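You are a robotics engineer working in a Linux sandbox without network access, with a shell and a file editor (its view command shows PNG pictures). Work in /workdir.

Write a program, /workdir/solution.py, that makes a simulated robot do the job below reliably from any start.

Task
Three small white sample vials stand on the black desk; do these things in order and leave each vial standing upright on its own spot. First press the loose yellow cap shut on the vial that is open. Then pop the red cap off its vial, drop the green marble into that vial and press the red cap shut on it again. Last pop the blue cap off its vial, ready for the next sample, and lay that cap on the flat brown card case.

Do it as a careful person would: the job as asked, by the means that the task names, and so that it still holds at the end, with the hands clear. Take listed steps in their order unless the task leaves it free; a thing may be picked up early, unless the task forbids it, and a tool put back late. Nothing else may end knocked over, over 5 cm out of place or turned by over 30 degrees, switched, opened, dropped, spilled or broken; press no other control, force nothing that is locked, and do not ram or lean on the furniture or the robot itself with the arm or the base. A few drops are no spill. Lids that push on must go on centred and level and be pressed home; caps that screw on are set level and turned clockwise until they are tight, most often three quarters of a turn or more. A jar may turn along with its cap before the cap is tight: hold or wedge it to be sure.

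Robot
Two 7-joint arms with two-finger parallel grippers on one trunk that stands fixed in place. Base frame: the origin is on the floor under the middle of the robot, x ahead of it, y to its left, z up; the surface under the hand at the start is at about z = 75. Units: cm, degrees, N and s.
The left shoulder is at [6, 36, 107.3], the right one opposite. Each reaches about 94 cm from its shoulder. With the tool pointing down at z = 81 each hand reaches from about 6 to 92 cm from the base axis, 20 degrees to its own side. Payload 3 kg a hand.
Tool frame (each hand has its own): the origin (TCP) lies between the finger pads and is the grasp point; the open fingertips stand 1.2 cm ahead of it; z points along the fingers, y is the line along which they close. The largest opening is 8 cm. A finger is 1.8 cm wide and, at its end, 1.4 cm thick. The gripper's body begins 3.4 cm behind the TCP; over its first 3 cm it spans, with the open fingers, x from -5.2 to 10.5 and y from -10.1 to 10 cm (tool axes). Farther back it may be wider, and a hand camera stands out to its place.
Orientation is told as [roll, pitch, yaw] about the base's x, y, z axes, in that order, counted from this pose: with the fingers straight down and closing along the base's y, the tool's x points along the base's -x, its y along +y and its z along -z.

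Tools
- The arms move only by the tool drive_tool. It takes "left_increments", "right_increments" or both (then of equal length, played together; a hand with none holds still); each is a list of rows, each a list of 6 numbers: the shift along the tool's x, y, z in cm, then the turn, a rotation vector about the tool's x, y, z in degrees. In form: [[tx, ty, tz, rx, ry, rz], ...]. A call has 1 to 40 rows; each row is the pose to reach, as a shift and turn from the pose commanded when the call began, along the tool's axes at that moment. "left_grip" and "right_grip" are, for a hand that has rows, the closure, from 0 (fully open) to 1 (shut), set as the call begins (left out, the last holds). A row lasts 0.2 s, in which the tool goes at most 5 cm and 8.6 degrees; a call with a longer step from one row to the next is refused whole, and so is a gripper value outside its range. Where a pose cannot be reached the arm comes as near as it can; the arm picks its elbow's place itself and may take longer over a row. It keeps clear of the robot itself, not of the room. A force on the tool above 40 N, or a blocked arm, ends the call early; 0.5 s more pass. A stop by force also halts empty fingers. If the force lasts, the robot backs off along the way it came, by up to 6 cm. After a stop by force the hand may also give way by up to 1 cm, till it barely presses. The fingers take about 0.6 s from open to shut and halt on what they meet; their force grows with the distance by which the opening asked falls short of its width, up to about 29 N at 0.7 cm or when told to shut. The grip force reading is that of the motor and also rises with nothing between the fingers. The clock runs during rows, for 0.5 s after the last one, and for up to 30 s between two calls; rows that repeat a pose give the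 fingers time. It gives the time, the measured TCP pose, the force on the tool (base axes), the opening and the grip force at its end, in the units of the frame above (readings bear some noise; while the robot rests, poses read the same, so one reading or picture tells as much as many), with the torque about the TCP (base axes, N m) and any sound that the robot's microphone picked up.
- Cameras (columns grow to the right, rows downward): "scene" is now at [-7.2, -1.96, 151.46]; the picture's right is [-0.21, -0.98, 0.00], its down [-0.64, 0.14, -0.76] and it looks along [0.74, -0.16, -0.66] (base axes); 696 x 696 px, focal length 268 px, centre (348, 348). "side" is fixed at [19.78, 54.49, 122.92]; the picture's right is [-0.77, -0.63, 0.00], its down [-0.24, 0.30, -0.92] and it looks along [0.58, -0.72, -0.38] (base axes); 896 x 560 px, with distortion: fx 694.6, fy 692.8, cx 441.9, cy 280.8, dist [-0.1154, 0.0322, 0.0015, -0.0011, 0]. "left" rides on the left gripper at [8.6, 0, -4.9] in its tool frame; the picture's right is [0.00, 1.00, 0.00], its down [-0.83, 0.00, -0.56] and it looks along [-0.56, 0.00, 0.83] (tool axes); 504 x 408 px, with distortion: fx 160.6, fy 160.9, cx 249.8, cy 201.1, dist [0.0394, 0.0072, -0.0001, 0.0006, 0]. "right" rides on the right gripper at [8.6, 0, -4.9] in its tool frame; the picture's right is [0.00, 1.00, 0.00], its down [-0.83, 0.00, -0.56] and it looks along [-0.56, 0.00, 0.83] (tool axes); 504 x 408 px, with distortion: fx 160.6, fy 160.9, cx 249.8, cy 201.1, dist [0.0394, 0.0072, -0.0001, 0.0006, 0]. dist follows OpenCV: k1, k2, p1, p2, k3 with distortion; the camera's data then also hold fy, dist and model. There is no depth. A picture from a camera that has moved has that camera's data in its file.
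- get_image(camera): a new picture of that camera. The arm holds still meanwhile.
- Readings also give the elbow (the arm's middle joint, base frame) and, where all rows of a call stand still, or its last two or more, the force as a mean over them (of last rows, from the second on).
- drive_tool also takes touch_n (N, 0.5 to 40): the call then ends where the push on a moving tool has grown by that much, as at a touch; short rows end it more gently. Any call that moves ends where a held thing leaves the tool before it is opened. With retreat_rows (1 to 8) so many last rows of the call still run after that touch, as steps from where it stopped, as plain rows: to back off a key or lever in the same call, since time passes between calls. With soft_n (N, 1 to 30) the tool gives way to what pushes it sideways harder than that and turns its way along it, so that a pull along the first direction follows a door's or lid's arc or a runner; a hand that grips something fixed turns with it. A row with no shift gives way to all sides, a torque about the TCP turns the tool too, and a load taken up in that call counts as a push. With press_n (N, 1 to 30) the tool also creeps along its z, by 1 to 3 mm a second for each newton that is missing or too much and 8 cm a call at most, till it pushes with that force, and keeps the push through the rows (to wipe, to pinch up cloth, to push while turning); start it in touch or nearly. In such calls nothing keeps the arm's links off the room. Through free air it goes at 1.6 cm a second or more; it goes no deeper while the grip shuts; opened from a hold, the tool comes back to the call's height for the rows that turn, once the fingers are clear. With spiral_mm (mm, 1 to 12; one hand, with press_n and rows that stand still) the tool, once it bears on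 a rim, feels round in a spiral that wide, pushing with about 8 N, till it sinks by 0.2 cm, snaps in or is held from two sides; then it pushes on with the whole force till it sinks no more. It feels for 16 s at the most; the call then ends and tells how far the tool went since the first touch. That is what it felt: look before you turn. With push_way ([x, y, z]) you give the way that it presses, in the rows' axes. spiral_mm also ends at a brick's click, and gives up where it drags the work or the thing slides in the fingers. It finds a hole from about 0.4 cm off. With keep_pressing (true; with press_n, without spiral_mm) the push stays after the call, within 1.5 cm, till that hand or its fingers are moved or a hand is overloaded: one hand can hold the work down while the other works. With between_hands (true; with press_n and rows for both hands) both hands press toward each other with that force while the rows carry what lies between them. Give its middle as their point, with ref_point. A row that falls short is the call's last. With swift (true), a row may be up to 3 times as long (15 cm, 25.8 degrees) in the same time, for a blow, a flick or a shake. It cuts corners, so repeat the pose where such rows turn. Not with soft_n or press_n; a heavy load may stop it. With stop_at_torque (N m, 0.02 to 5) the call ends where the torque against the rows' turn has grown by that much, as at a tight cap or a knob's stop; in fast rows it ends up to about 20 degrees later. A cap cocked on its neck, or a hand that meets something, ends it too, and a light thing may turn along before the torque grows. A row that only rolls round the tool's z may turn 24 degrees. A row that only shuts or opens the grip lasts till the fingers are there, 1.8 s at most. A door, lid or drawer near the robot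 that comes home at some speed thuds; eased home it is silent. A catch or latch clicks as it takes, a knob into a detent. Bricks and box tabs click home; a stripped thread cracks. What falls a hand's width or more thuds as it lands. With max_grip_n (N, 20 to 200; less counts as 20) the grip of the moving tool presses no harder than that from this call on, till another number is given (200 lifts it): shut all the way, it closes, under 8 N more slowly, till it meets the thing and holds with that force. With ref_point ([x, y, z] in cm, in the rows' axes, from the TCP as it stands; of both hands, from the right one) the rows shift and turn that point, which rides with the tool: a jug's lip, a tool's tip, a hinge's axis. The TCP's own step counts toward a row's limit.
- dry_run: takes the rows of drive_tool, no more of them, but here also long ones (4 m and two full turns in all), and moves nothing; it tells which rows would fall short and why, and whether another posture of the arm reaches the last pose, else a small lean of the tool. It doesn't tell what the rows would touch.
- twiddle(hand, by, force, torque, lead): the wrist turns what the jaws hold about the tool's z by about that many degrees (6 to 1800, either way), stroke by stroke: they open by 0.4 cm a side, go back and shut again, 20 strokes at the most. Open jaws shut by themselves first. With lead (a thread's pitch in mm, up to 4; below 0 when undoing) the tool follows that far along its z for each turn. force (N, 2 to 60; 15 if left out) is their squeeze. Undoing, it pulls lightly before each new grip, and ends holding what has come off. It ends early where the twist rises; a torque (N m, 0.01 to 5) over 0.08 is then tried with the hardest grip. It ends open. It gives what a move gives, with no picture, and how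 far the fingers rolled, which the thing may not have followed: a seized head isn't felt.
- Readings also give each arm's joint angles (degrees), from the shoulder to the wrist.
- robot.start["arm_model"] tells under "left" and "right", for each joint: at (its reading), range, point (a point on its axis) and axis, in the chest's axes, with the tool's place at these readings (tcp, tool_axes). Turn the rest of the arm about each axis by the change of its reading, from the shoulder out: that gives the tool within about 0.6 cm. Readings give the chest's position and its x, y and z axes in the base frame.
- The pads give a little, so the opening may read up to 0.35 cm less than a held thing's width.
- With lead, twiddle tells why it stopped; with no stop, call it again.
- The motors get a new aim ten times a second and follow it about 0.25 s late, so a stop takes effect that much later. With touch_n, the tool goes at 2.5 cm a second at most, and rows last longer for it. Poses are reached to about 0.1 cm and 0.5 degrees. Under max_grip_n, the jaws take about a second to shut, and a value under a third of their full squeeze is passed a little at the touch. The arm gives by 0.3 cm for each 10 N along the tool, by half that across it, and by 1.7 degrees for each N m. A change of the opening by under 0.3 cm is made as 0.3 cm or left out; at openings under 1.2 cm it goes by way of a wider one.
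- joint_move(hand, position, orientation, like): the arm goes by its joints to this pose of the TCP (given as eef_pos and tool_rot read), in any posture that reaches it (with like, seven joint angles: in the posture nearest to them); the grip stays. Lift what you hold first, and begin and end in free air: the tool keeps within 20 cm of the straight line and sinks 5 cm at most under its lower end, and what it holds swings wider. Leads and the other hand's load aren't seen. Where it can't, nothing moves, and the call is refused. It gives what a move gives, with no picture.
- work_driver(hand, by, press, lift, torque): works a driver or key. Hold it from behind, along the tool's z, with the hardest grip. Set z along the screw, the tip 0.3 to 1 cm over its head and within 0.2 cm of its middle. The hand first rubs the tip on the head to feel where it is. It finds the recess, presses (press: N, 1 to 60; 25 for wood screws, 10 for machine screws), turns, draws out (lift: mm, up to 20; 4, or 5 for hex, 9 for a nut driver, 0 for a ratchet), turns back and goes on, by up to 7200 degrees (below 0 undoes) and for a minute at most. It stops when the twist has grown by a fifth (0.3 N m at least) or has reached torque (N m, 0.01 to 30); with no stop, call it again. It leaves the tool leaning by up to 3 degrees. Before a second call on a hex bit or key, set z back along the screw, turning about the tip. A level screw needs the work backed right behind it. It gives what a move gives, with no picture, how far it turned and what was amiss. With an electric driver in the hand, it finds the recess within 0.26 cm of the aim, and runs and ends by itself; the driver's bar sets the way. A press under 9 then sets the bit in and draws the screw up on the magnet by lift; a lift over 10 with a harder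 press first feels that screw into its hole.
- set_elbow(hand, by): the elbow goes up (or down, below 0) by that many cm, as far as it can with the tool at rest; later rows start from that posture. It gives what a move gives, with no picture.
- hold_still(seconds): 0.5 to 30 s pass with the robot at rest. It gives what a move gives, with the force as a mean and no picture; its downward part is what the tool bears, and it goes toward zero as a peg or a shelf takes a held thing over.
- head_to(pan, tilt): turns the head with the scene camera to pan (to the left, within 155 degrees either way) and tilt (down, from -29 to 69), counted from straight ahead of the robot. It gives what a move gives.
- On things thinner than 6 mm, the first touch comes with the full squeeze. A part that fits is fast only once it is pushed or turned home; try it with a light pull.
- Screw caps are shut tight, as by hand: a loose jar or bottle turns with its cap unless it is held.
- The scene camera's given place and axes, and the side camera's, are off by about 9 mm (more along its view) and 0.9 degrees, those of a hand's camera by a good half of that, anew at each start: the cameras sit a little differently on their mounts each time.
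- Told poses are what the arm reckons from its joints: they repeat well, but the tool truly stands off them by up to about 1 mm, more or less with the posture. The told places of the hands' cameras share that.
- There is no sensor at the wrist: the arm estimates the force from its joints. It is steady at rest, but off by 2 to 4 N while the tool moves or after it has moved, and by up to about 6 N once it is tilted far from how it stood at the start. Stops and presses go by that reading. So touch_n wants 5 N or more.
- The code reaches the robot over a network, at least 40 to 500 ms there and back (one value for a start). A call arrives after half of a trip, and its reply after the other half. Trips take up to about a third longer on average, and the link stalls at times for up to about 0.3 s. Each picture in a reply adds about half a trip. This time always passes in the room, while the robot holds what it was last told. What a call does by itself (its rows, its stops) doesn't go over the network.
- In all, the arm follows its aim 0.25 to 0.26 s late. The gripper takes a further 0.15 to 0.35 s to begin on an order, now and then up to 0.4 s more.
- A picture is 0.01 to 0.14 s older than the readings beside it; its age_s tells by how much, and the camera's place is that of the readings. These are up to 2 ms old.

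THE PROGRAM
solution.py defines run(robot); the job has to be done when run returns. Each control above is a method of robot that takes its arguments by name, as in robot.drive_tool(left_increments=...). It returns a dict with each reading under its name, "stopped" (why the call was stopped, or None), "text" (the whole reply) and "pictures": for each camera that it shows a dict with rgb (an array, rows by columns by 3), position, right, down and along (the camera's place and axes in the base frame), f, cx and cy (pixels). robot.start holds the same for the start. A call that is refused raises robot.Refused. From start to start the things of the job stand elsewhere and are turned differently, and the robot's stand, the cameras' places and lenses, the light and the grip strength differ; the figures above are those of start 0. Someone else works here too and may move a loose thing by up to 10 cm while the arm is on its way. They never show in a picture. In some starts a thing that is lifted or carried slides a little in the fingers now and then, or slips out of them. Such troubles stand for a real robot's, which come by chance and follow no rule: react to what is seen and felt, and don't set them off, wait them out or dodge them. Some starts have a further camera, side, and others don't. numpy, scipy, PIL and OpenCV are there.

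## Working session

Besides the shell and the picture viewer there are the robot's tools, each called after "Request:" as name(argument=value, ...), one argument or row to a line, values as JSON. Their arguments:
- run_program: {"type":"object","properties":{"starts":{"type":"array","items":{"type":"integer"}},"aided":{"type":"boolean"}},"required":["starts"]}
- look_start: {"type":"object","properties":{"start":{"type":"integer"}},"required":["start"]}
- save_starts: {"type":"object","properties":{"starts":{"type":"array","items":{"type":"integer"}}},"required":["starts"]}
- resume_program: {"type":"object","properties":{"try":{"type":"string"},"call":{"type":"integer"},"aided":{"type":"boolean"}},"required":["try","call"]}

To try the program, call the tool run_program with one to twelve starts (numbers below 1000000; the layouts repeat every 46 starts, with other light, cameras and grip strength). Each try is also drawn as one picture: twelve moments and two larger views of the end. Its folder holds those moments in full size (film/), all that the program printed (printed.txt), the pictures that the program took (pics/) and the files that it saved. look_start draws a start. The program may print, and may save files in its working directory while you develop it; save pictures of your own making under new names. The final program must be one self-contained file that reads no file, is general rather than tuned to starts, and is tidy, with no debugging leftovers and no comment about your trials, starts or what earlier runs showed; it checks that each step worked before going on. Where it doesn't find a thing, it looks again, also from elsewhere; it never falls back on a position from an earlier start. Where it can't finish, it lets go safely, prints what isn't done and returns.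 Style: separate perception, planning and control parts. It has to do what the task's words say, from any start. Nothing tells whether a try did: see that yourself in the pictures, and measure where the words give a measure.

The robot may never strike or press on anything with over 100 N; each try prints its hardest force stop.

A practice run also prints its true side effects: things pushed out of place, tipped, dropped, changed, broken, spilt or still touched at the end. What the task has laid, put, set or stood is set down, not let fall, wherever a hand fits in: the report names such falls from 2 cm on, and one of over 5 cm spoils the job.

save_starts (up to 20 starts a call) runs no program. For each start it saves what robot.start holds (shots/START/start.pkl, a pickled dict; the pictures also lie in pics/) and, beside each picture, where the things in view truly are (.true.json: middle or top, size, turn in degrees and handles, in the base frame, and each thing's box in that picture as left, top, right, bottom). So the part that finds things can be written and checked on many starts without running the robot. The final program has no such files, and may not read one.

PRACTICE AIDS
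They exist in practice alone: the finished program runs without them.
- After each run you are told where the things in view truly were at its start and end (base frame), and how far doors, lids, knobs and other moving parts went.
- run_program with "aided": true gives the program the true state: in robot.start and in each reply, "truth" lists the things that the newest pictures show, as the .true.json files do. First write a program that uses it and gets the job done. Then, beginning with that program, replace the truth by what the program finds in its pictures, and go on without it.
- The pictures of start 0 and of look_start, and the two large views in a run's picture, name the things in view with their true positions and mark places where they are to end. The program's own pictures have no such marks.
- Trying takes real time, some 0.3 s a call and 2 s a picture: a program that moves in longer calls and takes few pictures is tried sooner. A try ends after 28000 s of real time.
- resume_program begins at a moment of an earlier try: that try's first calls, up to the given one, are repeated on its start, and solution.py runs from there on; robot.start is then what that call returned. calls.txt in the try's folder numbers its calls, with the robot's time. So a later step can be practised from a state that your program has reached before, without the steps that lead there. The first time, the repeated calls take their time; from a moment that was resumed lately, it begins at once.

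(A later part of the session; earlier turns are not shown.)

```bash
cd /workdir && cat src/p2_scene.py src/p2_percept.py src/trace.py src/faults.py
```

```text
# ---- what is known ----

Load = namedtuple("Load", "name centre lean")   # a held thing: centre in the tool frame, lean that makes it level


class Places(dict):
    """The centre of each thing that is known to rest somewhere."""

    def __missing__(self, name):
        raise Setback(f"the place of the {name} is not known")


class Scene:
    """What is known of the desk and the things on it."""

    TALL_RADIUS = 1.0
    UNMAPPED_HEIGHT = 22.0    # the hands stay this far over the desk until they have seen what stands on it

    def __init__(self):
        self.desk = DESK_HEIGHT
        self.places = Places()
        self.yaws = {}                  # how the card case is turned, and the axis of a cap that stands on its edge
        self.tops = {}                  # which way the top of a cap faces that is not the right way up
        self.tracks = {}                # the sightings of each thing since it last moved
        self.last_places = {}           # where each thing was when it was lost from view
        self.loads = dict.fromkeys(HANDS)
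        self.shut = {"red", "blue"}     # the colours of the caps that sit on their vials
        self.homes = {}                 # the places before any thing was handled
        self.tall = np.zeros((0, 3))    # points of tall things nearby
        self.furniture = []             # boxes round large things

    @property
    def floor(self):
        return self.desk + (0.0 if self.homes else self.UNMAPPED_HEIGHT)

    @property
    def leeway(self):
        """How far off its known place a thing may seem to be that has not moved."""
        return 0.9 if self.homes else 3.0

    def ground(self):
        """Where things are and were, so where the desk is free of furniture."""
        return np.array([*self.homes.values(), *self.places.values()] or [[WORKING_REACH, 0.0, self.desk]])

    def surface(self):
        """The part of the floor plan where there is known to be desk."""
        return ConvexHull(np.vstack([self.ground(), self.tall])[:, :2])

    def middle(self):
        return np.append((self.ground().min(axis=0) + self.ground().max(axis=0))[:2] / 2, self.desk)

    def open_vials(self):
        return [f"{colour} vial" for colour in COLOURS if colour not in self.shut]

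    def rise(self, name):
        """The height of a thing's centre over what it rests on."""
        return shape_of(name).radius if name in self.yaws else shape_of(name).height / 2

    def may_be_on_edge(self, cap):
        """Whether a cap has left its place and has not been seen lying flat since."""
        return cap in self.last_places and (cap not in self.places or cap in self.yaws)

    def carries_vial(self, hand):
        return bool(self.loads[hand]) and self.loads[hand].name.endswith("vial")

    def upside_down(self, cap):
        return self.tops.get(cap, UP)[2] < 0

    def top(self, name):
        return self.places[name] + UP * shape_of(name).height / 2

    def forget(self, name):
        if name in self.places:
            self.last_places[name] = self.places[name]
        for record in (self.places, self.yaws, self.tracks):
            record.pop(name, None)

    def expect(self, name, centre):
        self.forget(name)
        self.places[name] = centre

    def seat_cap(self, colour):
        self.shut.add(colour)
        self.expect(f"{colour} cap", self.top(f"{colour} vial") + UP * SHAPES["cap"].height / 2)

    def over_vial(self, point, vial):
        return vial in self.places and np.linalg.norm((point - self.places[vial]) * LEVEL) < SHAPES["vial"].radius

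    def over_card(self, point, inset=0.0):
        return "card" in self.places and all(
            np.abs((point - self.places["card"]) @ turn([0, 0, self.yaws["card"]]))[:2] < CARD_SIZE[:2] / 2 - inset)

    def bearers(self, foot):
        """The things that a foot point lies on."""
        vials = [f"{colour} vial" for colour in COLOURS]
        return [vial for vial in vials if self.over_vial(foot, vial)] + ["card"] * self.over_card(foot)

    def in_vial(self, name, vial):
        return name in self.places and self.over_vial(self.places[name], vial)

    def on_card(self, name):
        return (name in self.places and name not in self.yaws
                and self.over_card(self.places[name], shape_of(name).radius / 2))


Sighting = namedtuple("Sighting", "source told ray height")    # the ray is in the camera's frame
Merits = namedtuple("Merits", "seen measured found")           # the least for a thing in its place, and elsewhere


class Eyes:
    """Keeps the scene up to date from the pictures, and gauges from them how the cameras sit on their mounts."""

    MOUNT_SPREADS = {"left": 0.5, "right": 0.5, "scene": 0.9}    # in cm and in degrees
    MERITS = {"cap": Merits(0.25, 0.55, 0.75), "marble": Merits(0.3, 0.5, 0.8),
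              "vial": Merits(0.3, 0.35, 0.7), "card": Merits(0.35, 0.66, 0.66)}
    SCREEN_MERIT = 0.58
    CLOSE = 20.0      # the latest sighting from within this distance counts alone
    RANGE = 30.0      # how far from the middle of the things one is looked for

    def __init__(self):
        self.scene = Scene()
        self.mounts = {source: np.zeros(6) for source in self.MOUNT_SPREADS}
        self.landmarks = []    # every track that a coloured thing has had
        self.album = []        # the latest pictures, each with the name of its camera

    def glance(self, pictures):
        """Get a first idea of where the things are, from the pictures of the start."""
        self.album = [(source, pictures[source]) for source in self.mounts if source in pictures]
        for view in self.views():
            if view.source in HANDS or not self.scene.places:
                self.absorb(view)

    def digest(self, hand, pose, picture):
        """Take in a picture from a hand at a pose; tells the names of the things seen."""
        self.album.append((hand, picture))
        seen = self.absorb(View(hand, picture, self.mounts[hand]))
        if self.scene.loads[hand] and not self.scene.carries_vial(hand):
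            self.gauge_load(View(hand, picture, self.mounts[hand]), pose)
        return seen

    def views(self, sources=tuple(MOUNT_SPREADS)):
        return [View(source, picture, self.mounts[source]) for source, picture in self.album if source in sources]

    # ---- finding the things ----

    def absorb(self, view):
        scene = self.scene
        held = [load.name for load in scene.loads.values() if load]
        seen = {name for name in [*scene.open_vials(), *HUES] if name not in held and self.note(view, name)}
        self.calibrate()
        for name, track in scene.tracks.items():
            points, weights = self.track_points(track, self.mounts)
            close = np.linalg.norm(points[-1] - track[-1].told.position) < self.CLOSE
            scene.places[name] = points[-1] if close else np.average(points, axis=0, weights=weights ** 2)
        for colour in scene.shut:
            if f"{colour} cap" in scene.places:
                drop = (SHAPES["cap"].height + SHAPES["vial"].height) / 2
                scene.expect(f"{colour} vial", scene.places[f"{colour} cap"] - UP * drop)
        return seen | {"card"} if self.shows_card(view) else seen

    def shows_card(self, view):
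        places, yaws = self.scene.places, self.scene.yaws
        return "card" in places and card_merit(view, places["card"], yaws["card"]) > self.MERITS["card"].seen

    def findings(self, view, name):
        scene = self.scene
        if name in HUES:
            return self.coloured_findings(view, name)
        searches = [(scene.middle(), self.RANGE)] if scene.places else []
        if name in scene.places:
            searches.append((scene.places[name], scene.leeway))
        return [find_rim(view, np.append(around[:2], scene.desk + SHAPES["vial"].height), reach)
                for around, reach in searches]

    def coloured_findings(self, view, name):
        """Findings of a cap or the marble on each thing that it could rest on."""
        scene, shape, outline = self.scene, shape_of(name), OUTLINES[name.split()[-1]]
        vials = scene.open_vials()
        vial_top = scene.desk + SHAPES["vial"].height
        if name.split()[0] in scene.shut:
            return find_coloured(view, name, [(vial_top + shape.height / 2, outline, None)])
        findings = []
        if name == "marble":
            findings += [Finding(scene.places[vial] - 0.8 * UP, 1.0) for vial in vials
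                         if vial in scene.tracks and scene.tracks[vial][-1].told is view.told
                         and green_inside(view, scene.top(vial))]
        stands = [(shape.height / 2, outline, None)]
        if name != "marble" and scene.may_be_on_edge(name):
            stands += [(shape.radius, outline @ (turn([0, 0, yaw]) @ turn([0, 90, 0])).T, yaw)
                       for yaw in np.arange(0.0, 180.0, 12.0)]
        supports = [(scene.desk, lambda point: not scene.over_card(point)),
                    (scene.desk + CARD_SIZE[2], scene.over_card),
                    (vial_top, lambda point: any(scene.over_vial(point, vial) for vial in vials))]
        for level, bears in supports:
            rests = [(level + rise, points, yaw) for rise, points, yaw in stands]
            findings += [finding for finding in find_coloured(view, name, rests) if bears(finding.centre)]
        return findings

    def note(self, view, name):
        """Add the most credible finding of a thing to its track, or begin a new one; tells if the thing was seen."""
        scene, merits = self.scene, self.MERITS[name.split()[-1]]
        options, glimpsed = [], False
        for finding in self.findings(view, name):
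            stays = name in scene.places and np.linalg.norm(finding.centre - scene.places[name]) < scene.leeway
            glimpsed |= stays and finding.merit > merits.seen
            credit = finding.merit - (merits.measured if stays else merits.found)
            if credit > 0 and (not scene.places or np.linalg.norm(finding.centre - scene.middle()) < 1.5 * self.RANGE):
                options.append((credit - 0.1 * (finding.yaw is not None), stays, finding))
        if not options:
            return glimpsed
        _, stays, finding = max(options, key=lambda option: option[0])
        if not stays or name not in scene.tracks:
            scene.tracks[name] = []
            if name in HUES:
                self.landmarks.append(scene.tracks[name])
        ray = (finding.centre - view.camera.position) @ view.camera.rotation
        scene.tracks[name].append(Sighting(view.source, view.told, ray, finding.centre[2]))
        scene.places[name] = finding.centre
        scene.yaws.pop(name, None)
        if finding.yaw is not None:
            scene.yaws[name] = finding.yaw
        return True

    def gauge_load(self, view, pose):
        """Measure where the thing that the hand holds sits; if it slides, it does so along the fingers."""
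        load = self.scene.loads[view.source]
        expected = pose.position + pose.rotation @ load.centre
        tilt = Rotation.from_rotvec((lean_of(pose.rotation) - load.lean) * -pose.rotation[:, 1], degrees=True)
        rest = (expected[2], tilt.apply(OUTLINES[load.name.split()[-1]]), None)
        findings = [finding for finding in find_coloured(view, load.name, [rest])
                    if finding.merit > 0.5 and np.linalg.norm(finding.centre - expected) < 2.0]
        if findings:
            eye = (view.camera.position - pose.position) @ pose.rotation
            ray = (max(findings, key=lambda finding: finding.merit).centre - view.camera.position) @ pose.rotation
            self.scene.loads[view.source] = load._replace(centre=eye + ray * (load.centre[0] - eye[0]) / ray[0])

    # ---- gauging the cameras ----

    @staticmethod
    def track_points(track, mounts):
        """Where each sighting puts the thing, and the inverse of how far off that may be."""
        turns = {source: turn(mount[3:]) for source, mount in mounts.items()}
        origins = np.array([told.position + told.rotation @ mounts[source][:3] for source, told, _, _ in track])
        rays = np.array([told.rotation @ turns[source] @ ray for source, told, ray, _ in track])
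        points = hit_plane(origins, rays, np.array([sighting.height for sighting in track]))
        return points, 1 / (0.04 + 0.002 * np.sum(rays ** 2, axis=1) / np.abs(rays[:, 2]))

    def calibrate(self):
        """Find the mounts' errors under which the sightings of each resting thing agree best."""
        spreads = np.repeat(list(self.MOUNT_SPREADS.values()), 6)

        def disagreement(values):
            mounts, parts = dict(zip(self.mounts, values.reshape(-1, 6))), [values / spreads]
            for track in self.landmarks:
                if len(track) > 1:
                    points, weights = self.track_points(track, mounts)
                    parts.append((points - np.average(points, axis=0, weights=weights ** 2))[:, :2].T * weights)
            return np.concatenate(parts, axis=None)

        fit = least_squares(disagreement, np.concatenate(list(self.mounts.values())), loss="soft_l1", max_nfev=20)
        self.mounts = dict(zip(self.mounts, fit.x.reshape(-1, 6)))

    # ---- what takes many pictures to find ----

    def map_card(self):
        finding = find_card(self.views(HANDS), self.scene.middle() + UP * CARD_SIZE[2] / 2, self.RANGE)
        self.scene.forget("card")
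        if finding.merit > self.MERITS["card"].found:
            self.scene.places["card"], self.scene.yaws["card"] = finding.centre, finding.yaw

    def map_monitor(self):
        finding = find_screen(self.views(HANDS), self.scene.middle() + UP * SCREEN_RISE, 1.3 * self.RANGE)
        if finding.merit > self.SCREEN_MERIT:
            axes, half = turn([0, 0, finding.yaw]), MONITOR_SIZE / 2
            centre = finding.centre + axes @ [-half[0], 0.0, half[2] - SCREEN_RISE]
            self.scene.furniture = [Box(centre, half + [0.0, 2.0, 0.0], axes)]

    def map_tall_things(self):
        self.scene.tall = carve_tablet(self.views(), self.scene.middle(), self.scene.UNMAPPED_HEIGHT)


# DEV trace
import pickle as _pickle, inspect as _inspect, time as _time
class _Spy:
    def __init__(s, r):
        s.r = r; s.start = r.start; s.Refused = r.Refused; s.f = open('trace.txt', 'w'); s.n = 0; s.looks = 0; s.truth = None; s.true = {}; s.errs = {}
        if type(r).__name__ != 'Mock': _pickle.dump(dict(r.start), open('start.pkl', 'wb'))
    def __getattr__(s, name):
        def call(**k):
            s.n += 1
            where = '/'.join(f.function for f in _inspect.stack()[1:11][::-1] if f.function not in ('<lambda>', 'attempt', 'achieve', 'run', 'drive', '<genexpr>', '<listcomp>', 'perform', 'hop', 'carry_to_vial', 'order', 'photograph'))
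            try: r = getattr(s.r, name)(**k)
            except s.Refused as e: print(s.n, where, 'REFUSED', e, np.round(k.get('like', 0)), [s.last[h + '_joint angles'] for h in HANDS], file=s.f, flush=True); print('call', s.n, where, 'REFUSED'); raise
            if name == 'get_image':
                print(s.n, where, 'image', s.looks, k['camera'], file=s.f, flush=True); s.image = r; s.where = where; return r
            hs = [h for h in HANDS if h + '_increments' in k or k.get('hand') == h]
            if name == 'drive_tool' and len(hs) == 1: k['like'] = 0
            extra = [l for l in r['text'].split('\n') if l and not l.startswith(('t:', 'left_', 'right_', 'chest', 'head pan', 'stops so far')) and 'joints allow' not in l]
            print(s.n, r['t'], where, *[(h[0], r[h + '_eef_pos'], r[h + '_ft_force'], r[h + '_width'], r[h + '_grip_force']) for h in hs],
                  *([np.round(np.array(r[hs[0] + '_joint angles']) - k['like']).astype(int)] if 'like' in k else []), *extra, file=s.f, flush=True)
            for l in extra:
                if not l.startswith('heard: pop') and not l.startswith('heard: snap'): print('call', s.n, where, l[:130])
            s.last = r
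            return r
        return call
def _named(spy, job, truth):
    from scipy.optimize import linear_sum_assignment
    got = {}; sc = job.scene; ref = {**sc.last_places, **sc.places, **{l.name: job.load_place(h) for h, l in sc.loads.items() if l}}
    for kind, word in (('vial', 'sample vial'), ('cap', 'sample vial lid')):
        L = [np.array(t['centre']) for t in truth if t['name'] == word]; N = [f'{c} {kind}' for c in COLOURS]
        if L:
            C = np.array([[np.linalg.norm(ref[n] - l) ** .5 if n in ref else 3 for n in N] for l in L])
            for i, j in zip(*linear_sum_assignment(C)): got[N[j]] = L[i]
    for t in truth:
        if t['name'] in ('marble', 'card case'): got[t['name'].split()[0]] = np.array(t['centre'])
    return got
def run(robot):
    t = _time.process_time(); spy = _Spy(robot); PLANS.clear(); job = Job(spy); look = job.look
    def spied(hand):
        sc = job.scene; load = sc.loads[hand]; before = dict(sc.places); mapped = bool(sc.homes)
        seen = look(hand); r = spy.image
        if 'rgb' in r['pictures'][hand]:
            got = _named(spy, job, r['truth']) if 'truth' in r else {}
            _pickle.dump(dict(hand=hand, pose=tuple(job.driver.pose(hand)), width=job.driver.width(hand), load=load and tuple(load), picture=r['pictures'][hand], truth=r.get('truth', []),
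                              got=got, shut=set(sc.shut), mapped=mapped, where=spy.where, est=dict(sc.places), yaws=dict(sc.yaws), seen=seen, before=before), open(f'look{spy.looks:03d}.pkl', 'wb'))
            notes = [f'{n} moved to {sc.places[n].round(1)}' for n in seen if mapped and n in before and np.linalg.norm(before[n] - sc.places[n]) > 1]
            notes += [f'{n} off {(sc.places[n] - got[n]).round(1)}' for n in seen if mapped and n in got and np.linalg.norm(got[n] - sc.places[n]) > (1 if n == 'card' else .6)]
            notes += [f'{n} on edge {sc.yaws[n]}' for n in seen if n in sc.yaws and n != 'card']
            notes += [f"lid tilt {t['tilt']}" for t in r.get('truth', []) if 'lid' in t['name'] and t['tilt'] > 60 and 'let_go' in spy.where]
            if load and np.linalg.norm(sc.loads[hand].centre - load.centre) > .25: notes.append(f'{load.name} slid {(sc.loads[hand].centre - load.centre).round(2)}')
            print('   ', *[f"{n} {sc.places[n].round(2)}" for n in sorted(seen)], *([f'load {sc.loads[hand].centre.round(2)}'] if load else []), file=spy.f, flush=True)
            if notes: print('look', spy.looks, '; '.join(notes))
        spy.looks += 1
        return seen
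    job.look = spied; job.run()
    print('; '.join(PLANS)); print('calls', spy.n, 'robot time', spy.last['t'], 'cpu %.0f' % (_time.process_time() - t))
def _describe(st):
    return f"{st.hand[0]}({azimuth_of(ahead_of(st.pose.rotation)):.0f},{lean_of(st.pose.rotation):.0f})"
PLANS = []
def _wrap(name):
    f = getattr(Planner, name)
    def g(self, *a, **k):
        r = f(self, *a, **k)
        if name == 'ferry': PLANS.append('h%.0f' % (np.median([s.pose.position[2] for s in r]) - 76.5) if r else 'NOFERRY')
        else: PLANS.append(name + ' ' + ' '.join(_describe(x) for x in ([r] if isinstance(r, Stance) else r) if isinstance(x, Stance)) + (' TIGHT' if name == 'pick' and r[1] < opening_for(a[0]) - .5 else ''))
        return r
    setattr(Planner, name, g)
for _n in ('pick', 'put', 'pop', 'ferry'): _wrap(_n)


# DEV faults of my own, to exercise the recovery paths
_FAULTS = {50.49: ['press yellow'], 52.1: ['drop marble'], 58.81: ['drop red cap 2', 'belief card'], 60.77: ['belief yellow cap', 'belief marble', 'belief blue cap'],
           47.04: ['belief red vial', 'belief yellow vial'], 63.73: ['drop yellow cap'], 55.21: ['late blue cap', 'press red'], 52.9: ['drop red cap', 'drop marble'],
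           61.01: ['late marble'], 65.15: ['late red cap 2'], 53.17: ['weak red'], 55.78: ['upend red'], 60.53: ['upend red']}
_plain_run = run
def run(robot):
    todo = set(_FAULTS.get(round(robot.start['left_eef_pos'][0], 2), [])); count = {}; print('faults', todo)
    def take(key):
        if key in todo: todo.remove(key); print('FAULT', key); return True
    def lose(job, hand):
        job.driver.grip(hand, 4.4); job.driver.grip(hand, 0.0); raise Setback('lost on purpose')
    glide, carry, approach, pop = Driver.glide, Job.carry, Job.approach, Driver.pull_until_pop
    def move_belief(job, name):
        sc = job.scene
        for d in sorted(heading(np.arange(0, 360, 30.0)) * 6, key=lambda d: -d[0] * .3 + d[1] * .7 + 9 * (name == 'card') * d[0]):
            if all(np.linalg.norm((sc.places[name] + d - p) * LEVEL) > (7 if 'card' in (n, name) else 4) for n, p in sc.places.items() if n != name): break
        yaw = sc.yaws.get(name); sc.expect(name, sc.places[name] + d); print('   believed at', sc.places[name].round(1))
        if yaw is not None: sc.yaws[name] = yaw
        if name.split()[0] in sc.shut: sc.expect(name.split()[0] + ' vial', sc.places[name] - 2.45 * UP)
    def carry2(job, hand, target, plan, gap):
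        name = job.loads[hand].name; count[name] = count.get(name, 0) + 1; key = name + (' 2' if count[name] == 2 else '' if count[name] == 1 else ' x')
        if target and take('belief ' + target): move_belief(job, target)
        if take('drop ' + key):
            def half(drv, stances): Driver.glide = glide; glide(drv, stances[:len(stances) // 2]); lose(job, hand)
            Driver.glide = half
        if take('late ' + key):
            def near(drv, stances): Driver.glide = glide; glide(drv, stances); lose(job, hand)
            Driver.glide = near
        carry(job, hand, target, plan, gap)
        if target and 'cap' in name and 'vial' in target and take('press ' + target.split()[0]):
            job.driver.move(hand, shifted(job.driver.aims[hand], 0.5 * ahead_of(job.driver.aims[hand].rotation)))
    Job.carry = carry2
    pick, popplan = Planner.pick, Planner.pop
    class _J: pass
    def pick2(pl, name, goals, level):
        j = _J(); j.scene = pl.scene
        if take('belief ' + name): move_belief(j, name)
        return pick(pl, name, goals, level)
    def pop2(pl, colour):
        j = _J(); j.scene = pl.scene
        if take(f'belief {colour} cap'): move_belief(j, colour + ' cap')
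        return popplan(pl, colour)
    def pull2(drv, holder, puller):
        if take('weak red'): drv.sounds.clear(); return drv.strain({holder: -0.02, puller: 0.005}, 'pop', play=1.0)
        return pop(drv, holder, puller)
    close = Job.close_vial
    def close2(job, colour):
        if take('flip ' + colour): job.scene.tops[colour + ' cap'] = -UP; job.doubtful.add(colour + ' cap')
        close(job, colour)
    Job.close_vial = close2
    set_down = Job.set_down
    def set_down2(job, hand, on_card=False, tilt_cost=about_level):
        cap = job.loads[hand].name
        if not (cap == 'red cap' and take('upend red')): return set_down(job, hand, on_card, tilt_cost)
        under = job.driver.aims[hand].rotation.T @ -UP
        set_down(job, hand, False, lambda t: np.where(np.abs(t) > 89, np.abs(np.abs(t) - 97) / 4, np.inf))
        job.scene.tops[cap] = job.driver.aims[hand].rotation @ under * LEVEL
        job.find(cap); job.tip(cap, toppling); job.doubtful.add(cap)
    Job.set_down = set_down2
    Planner.pick, Planner.pop, Driver.pull_until_pop = pick2, pop2, pull2
    _plain_run(robot)
```

```bash
cd /workdir && cp -r src src_bak8 && grep -n "free_spots" src_bak7/p5_task.py && grep -n "rise(\|level_lean\|same_axis\|toppling\|TIGHT" src/*.py mock*.py 2>/dev/null; cat /tmp/dbg3.py; cat ed.py; cat mocks.sh
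```

```text
193:        spots = self.planner.card_spots() if on_card else self.planner.free_spots(origin, [hand])
203:        hand = self.pick(cap, self.planner.free_spots(self.scene.places[cap], [])[0][:3], tilt_cost)
src/faults.py:60:        job.find(cap); job.tip(cap, toppling); job.doubtful.add(cap)
src/p2_scene.py:57:    def rise(self, name):
src/p3_plan.py:11:TIGHT_ROOM = 0.9      # the same where that thing lies close to others
src/p3_plan.py:25:def level_lean(lean, axis):
src/p3_plan.py:30:def same_axis(first, second):
src/p3_plan.py:130:def toppling(tilt):
src/p3_plan.py:145:    TIGHT_COST = 20.0           # what speaks against coming down with the fingers but little wider than a thing
src/p3_plan.py:291:        foot, axis = self.scene.places[name] - UP * self.scene.rise(name), self.scene.yaws.get(name)
src/p3_plan.py:299:            comes_up = heading(facing) * (level_lean(lean, axis) - lean)[:, None]
src/p3_plan.py:302:            tilting = tilt_cost(level_lean(lean, axis)[:, None] - put_lean)
src/p3_plan.py:305:            for room, squeeze in ((FINGER_ROOM, 0), (TIGHT_ROOM, self.TIGHT_COST)):
src/p5_task.py:147:        self.loads[hand] = Load(name, centre * [1, 0, 1], level_lean(lean_of(pose.rotation), self.scene.yaws.get(name)))
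src/p5_task.py:168:        if not same_axis(axis, self.scene.yaws.get(name)):
src/p5_task.py:226:            self.tip(cap, toppling)
src/p5_task.py:234:        self.fetched = grip, self.scene.places[vial] - UP * self.scene.rise(vial)
src/p5_task.py:253:        self.scene.expect(vial, self.fetched[1] + UP * self.scene.rise(vial))
src/trace.py:66:        else: PLANS.append(name + ' ' + ' '.join(_describe(x) for x in ([r] if isinstance(r, Stance) else r) if isinstance(x, Stance)) + (' TIGHT' if name == 'pick' and r[1] < opening_for(a[0]) - .5 else ''))
import sys,pickle,numpy as np
sys.path.insert(0,'/workdir'); np.set_printoptions(suppress=True,precision=1,linewidth=200)
from sol_stub import *
r='/workdir/runs/027_start0/'; d=pickle.load(open(r+'look031.pkl','rb')); st=pickle.load(open(r+'start.pkl','rb'))
e=Eyes(); e.A=np.eye(3); e.tablet=np.array([50.1,-26.8,85.1]); e.map_monitor(); e.map_tall_things(); sc=e.scene
sc.places.update(d['est']); sc.yaws.update(d['yaws']); sc.homes=dict(pickle.load(open(r+'look010.pkl','rb'))['est']); print(d['est'],d['yaws'])
arms={h:Arm(st,h) for h in HANDS}; pl=Planner(arms,sc,History({h:np.array(st[h+'_joint angles']) for h in HANDS},{h:[] for h in HANDS},{h:[] for h in HANDS}))
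name='red cap'; foot=sc.places[name]-1.3*UP; goals=pl.free_spots(sc.places[name],[])[0]; print(goals[:6])
for h in HANDS:
    f,l=combinations([24.,204.],pl.GRIP_LEANS); print(h,pl.rate_contact(h,pinch(foot,f,l,0*f),[UP*HOVER],name,foot)[0].reshape(2,-1))
    for g in goals[:3]:
        s,l=combinations(pl.SWINGS,pl.GRIP_LEANS); print('  put',pl.rate_delivery(h,pinch(g,pl.bearing(h,g)+s,l),name,g[None])[0].reshape(-1,13).min(axis=0))
import time
for t in (24,204):
    sc.tops[name]=heading(float(t)); t0=time.time()
    try: g,o=pl.pick(name,goals[::4],toppling); print(g.hand,azimuth_of(ahead_of(g.pose.rotation)),lean_of(g.pose.rotation),o,time.time()-t0)
    except Setback as s: print(s)
for h in HANDS:
    for room in (.9,.5,0):
        f,l=combinations([24.,204.],pl.GRIP_LEANS); print(h,room,pl.rate_contact(h,pinch(foot,f,l,0*f),[UP*HOVER],name,foot,room)[0].reshape(2,-1))
c=sc.places['card']; print((sc.places[name]-c)@turn([0,0,sc.yaws['card']]))
print([t for t in d['truth'] if 'card' in t['name'] or 'lid' in t['name']])
def sub(p,*pairs):
    p='/workdir/'+p; s=open(p).read()
    for a,b in pairs:
        assert s.count(a)==1,(p,a,s.count(a))
        s=s.replace(a,b)
    open(p,'w').write(s)
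def span(p,a,b,new):
    p='/workdir/'+p; s=open(p).read(); i=s.index(a); j=s.index(b,i) if b else len(s)
    open(p,'w').write(s[:i]+new+s[j:])
#!/bin/bash
cd /workdir; ./build.sh stub sol_stub.py; a=(); b=(); i=0
for n in "$@"; do if (( i++ % 2 )); then b+=($n); else a+=($n); fi; done
export OMP_NUM_THREADS=1 OPENBLAS_NUM_THREADS=1
python mock.py sol_stub "${a[@]}" > /tmp/m1 2>&1 &  python mock.py sol_stub "${b[@]}" > /tmp/m2 2>&1; wait; cat /tmp/m1 /tmp/m2 | uniq -c | cut -c7- | grep -v "job is done"
```

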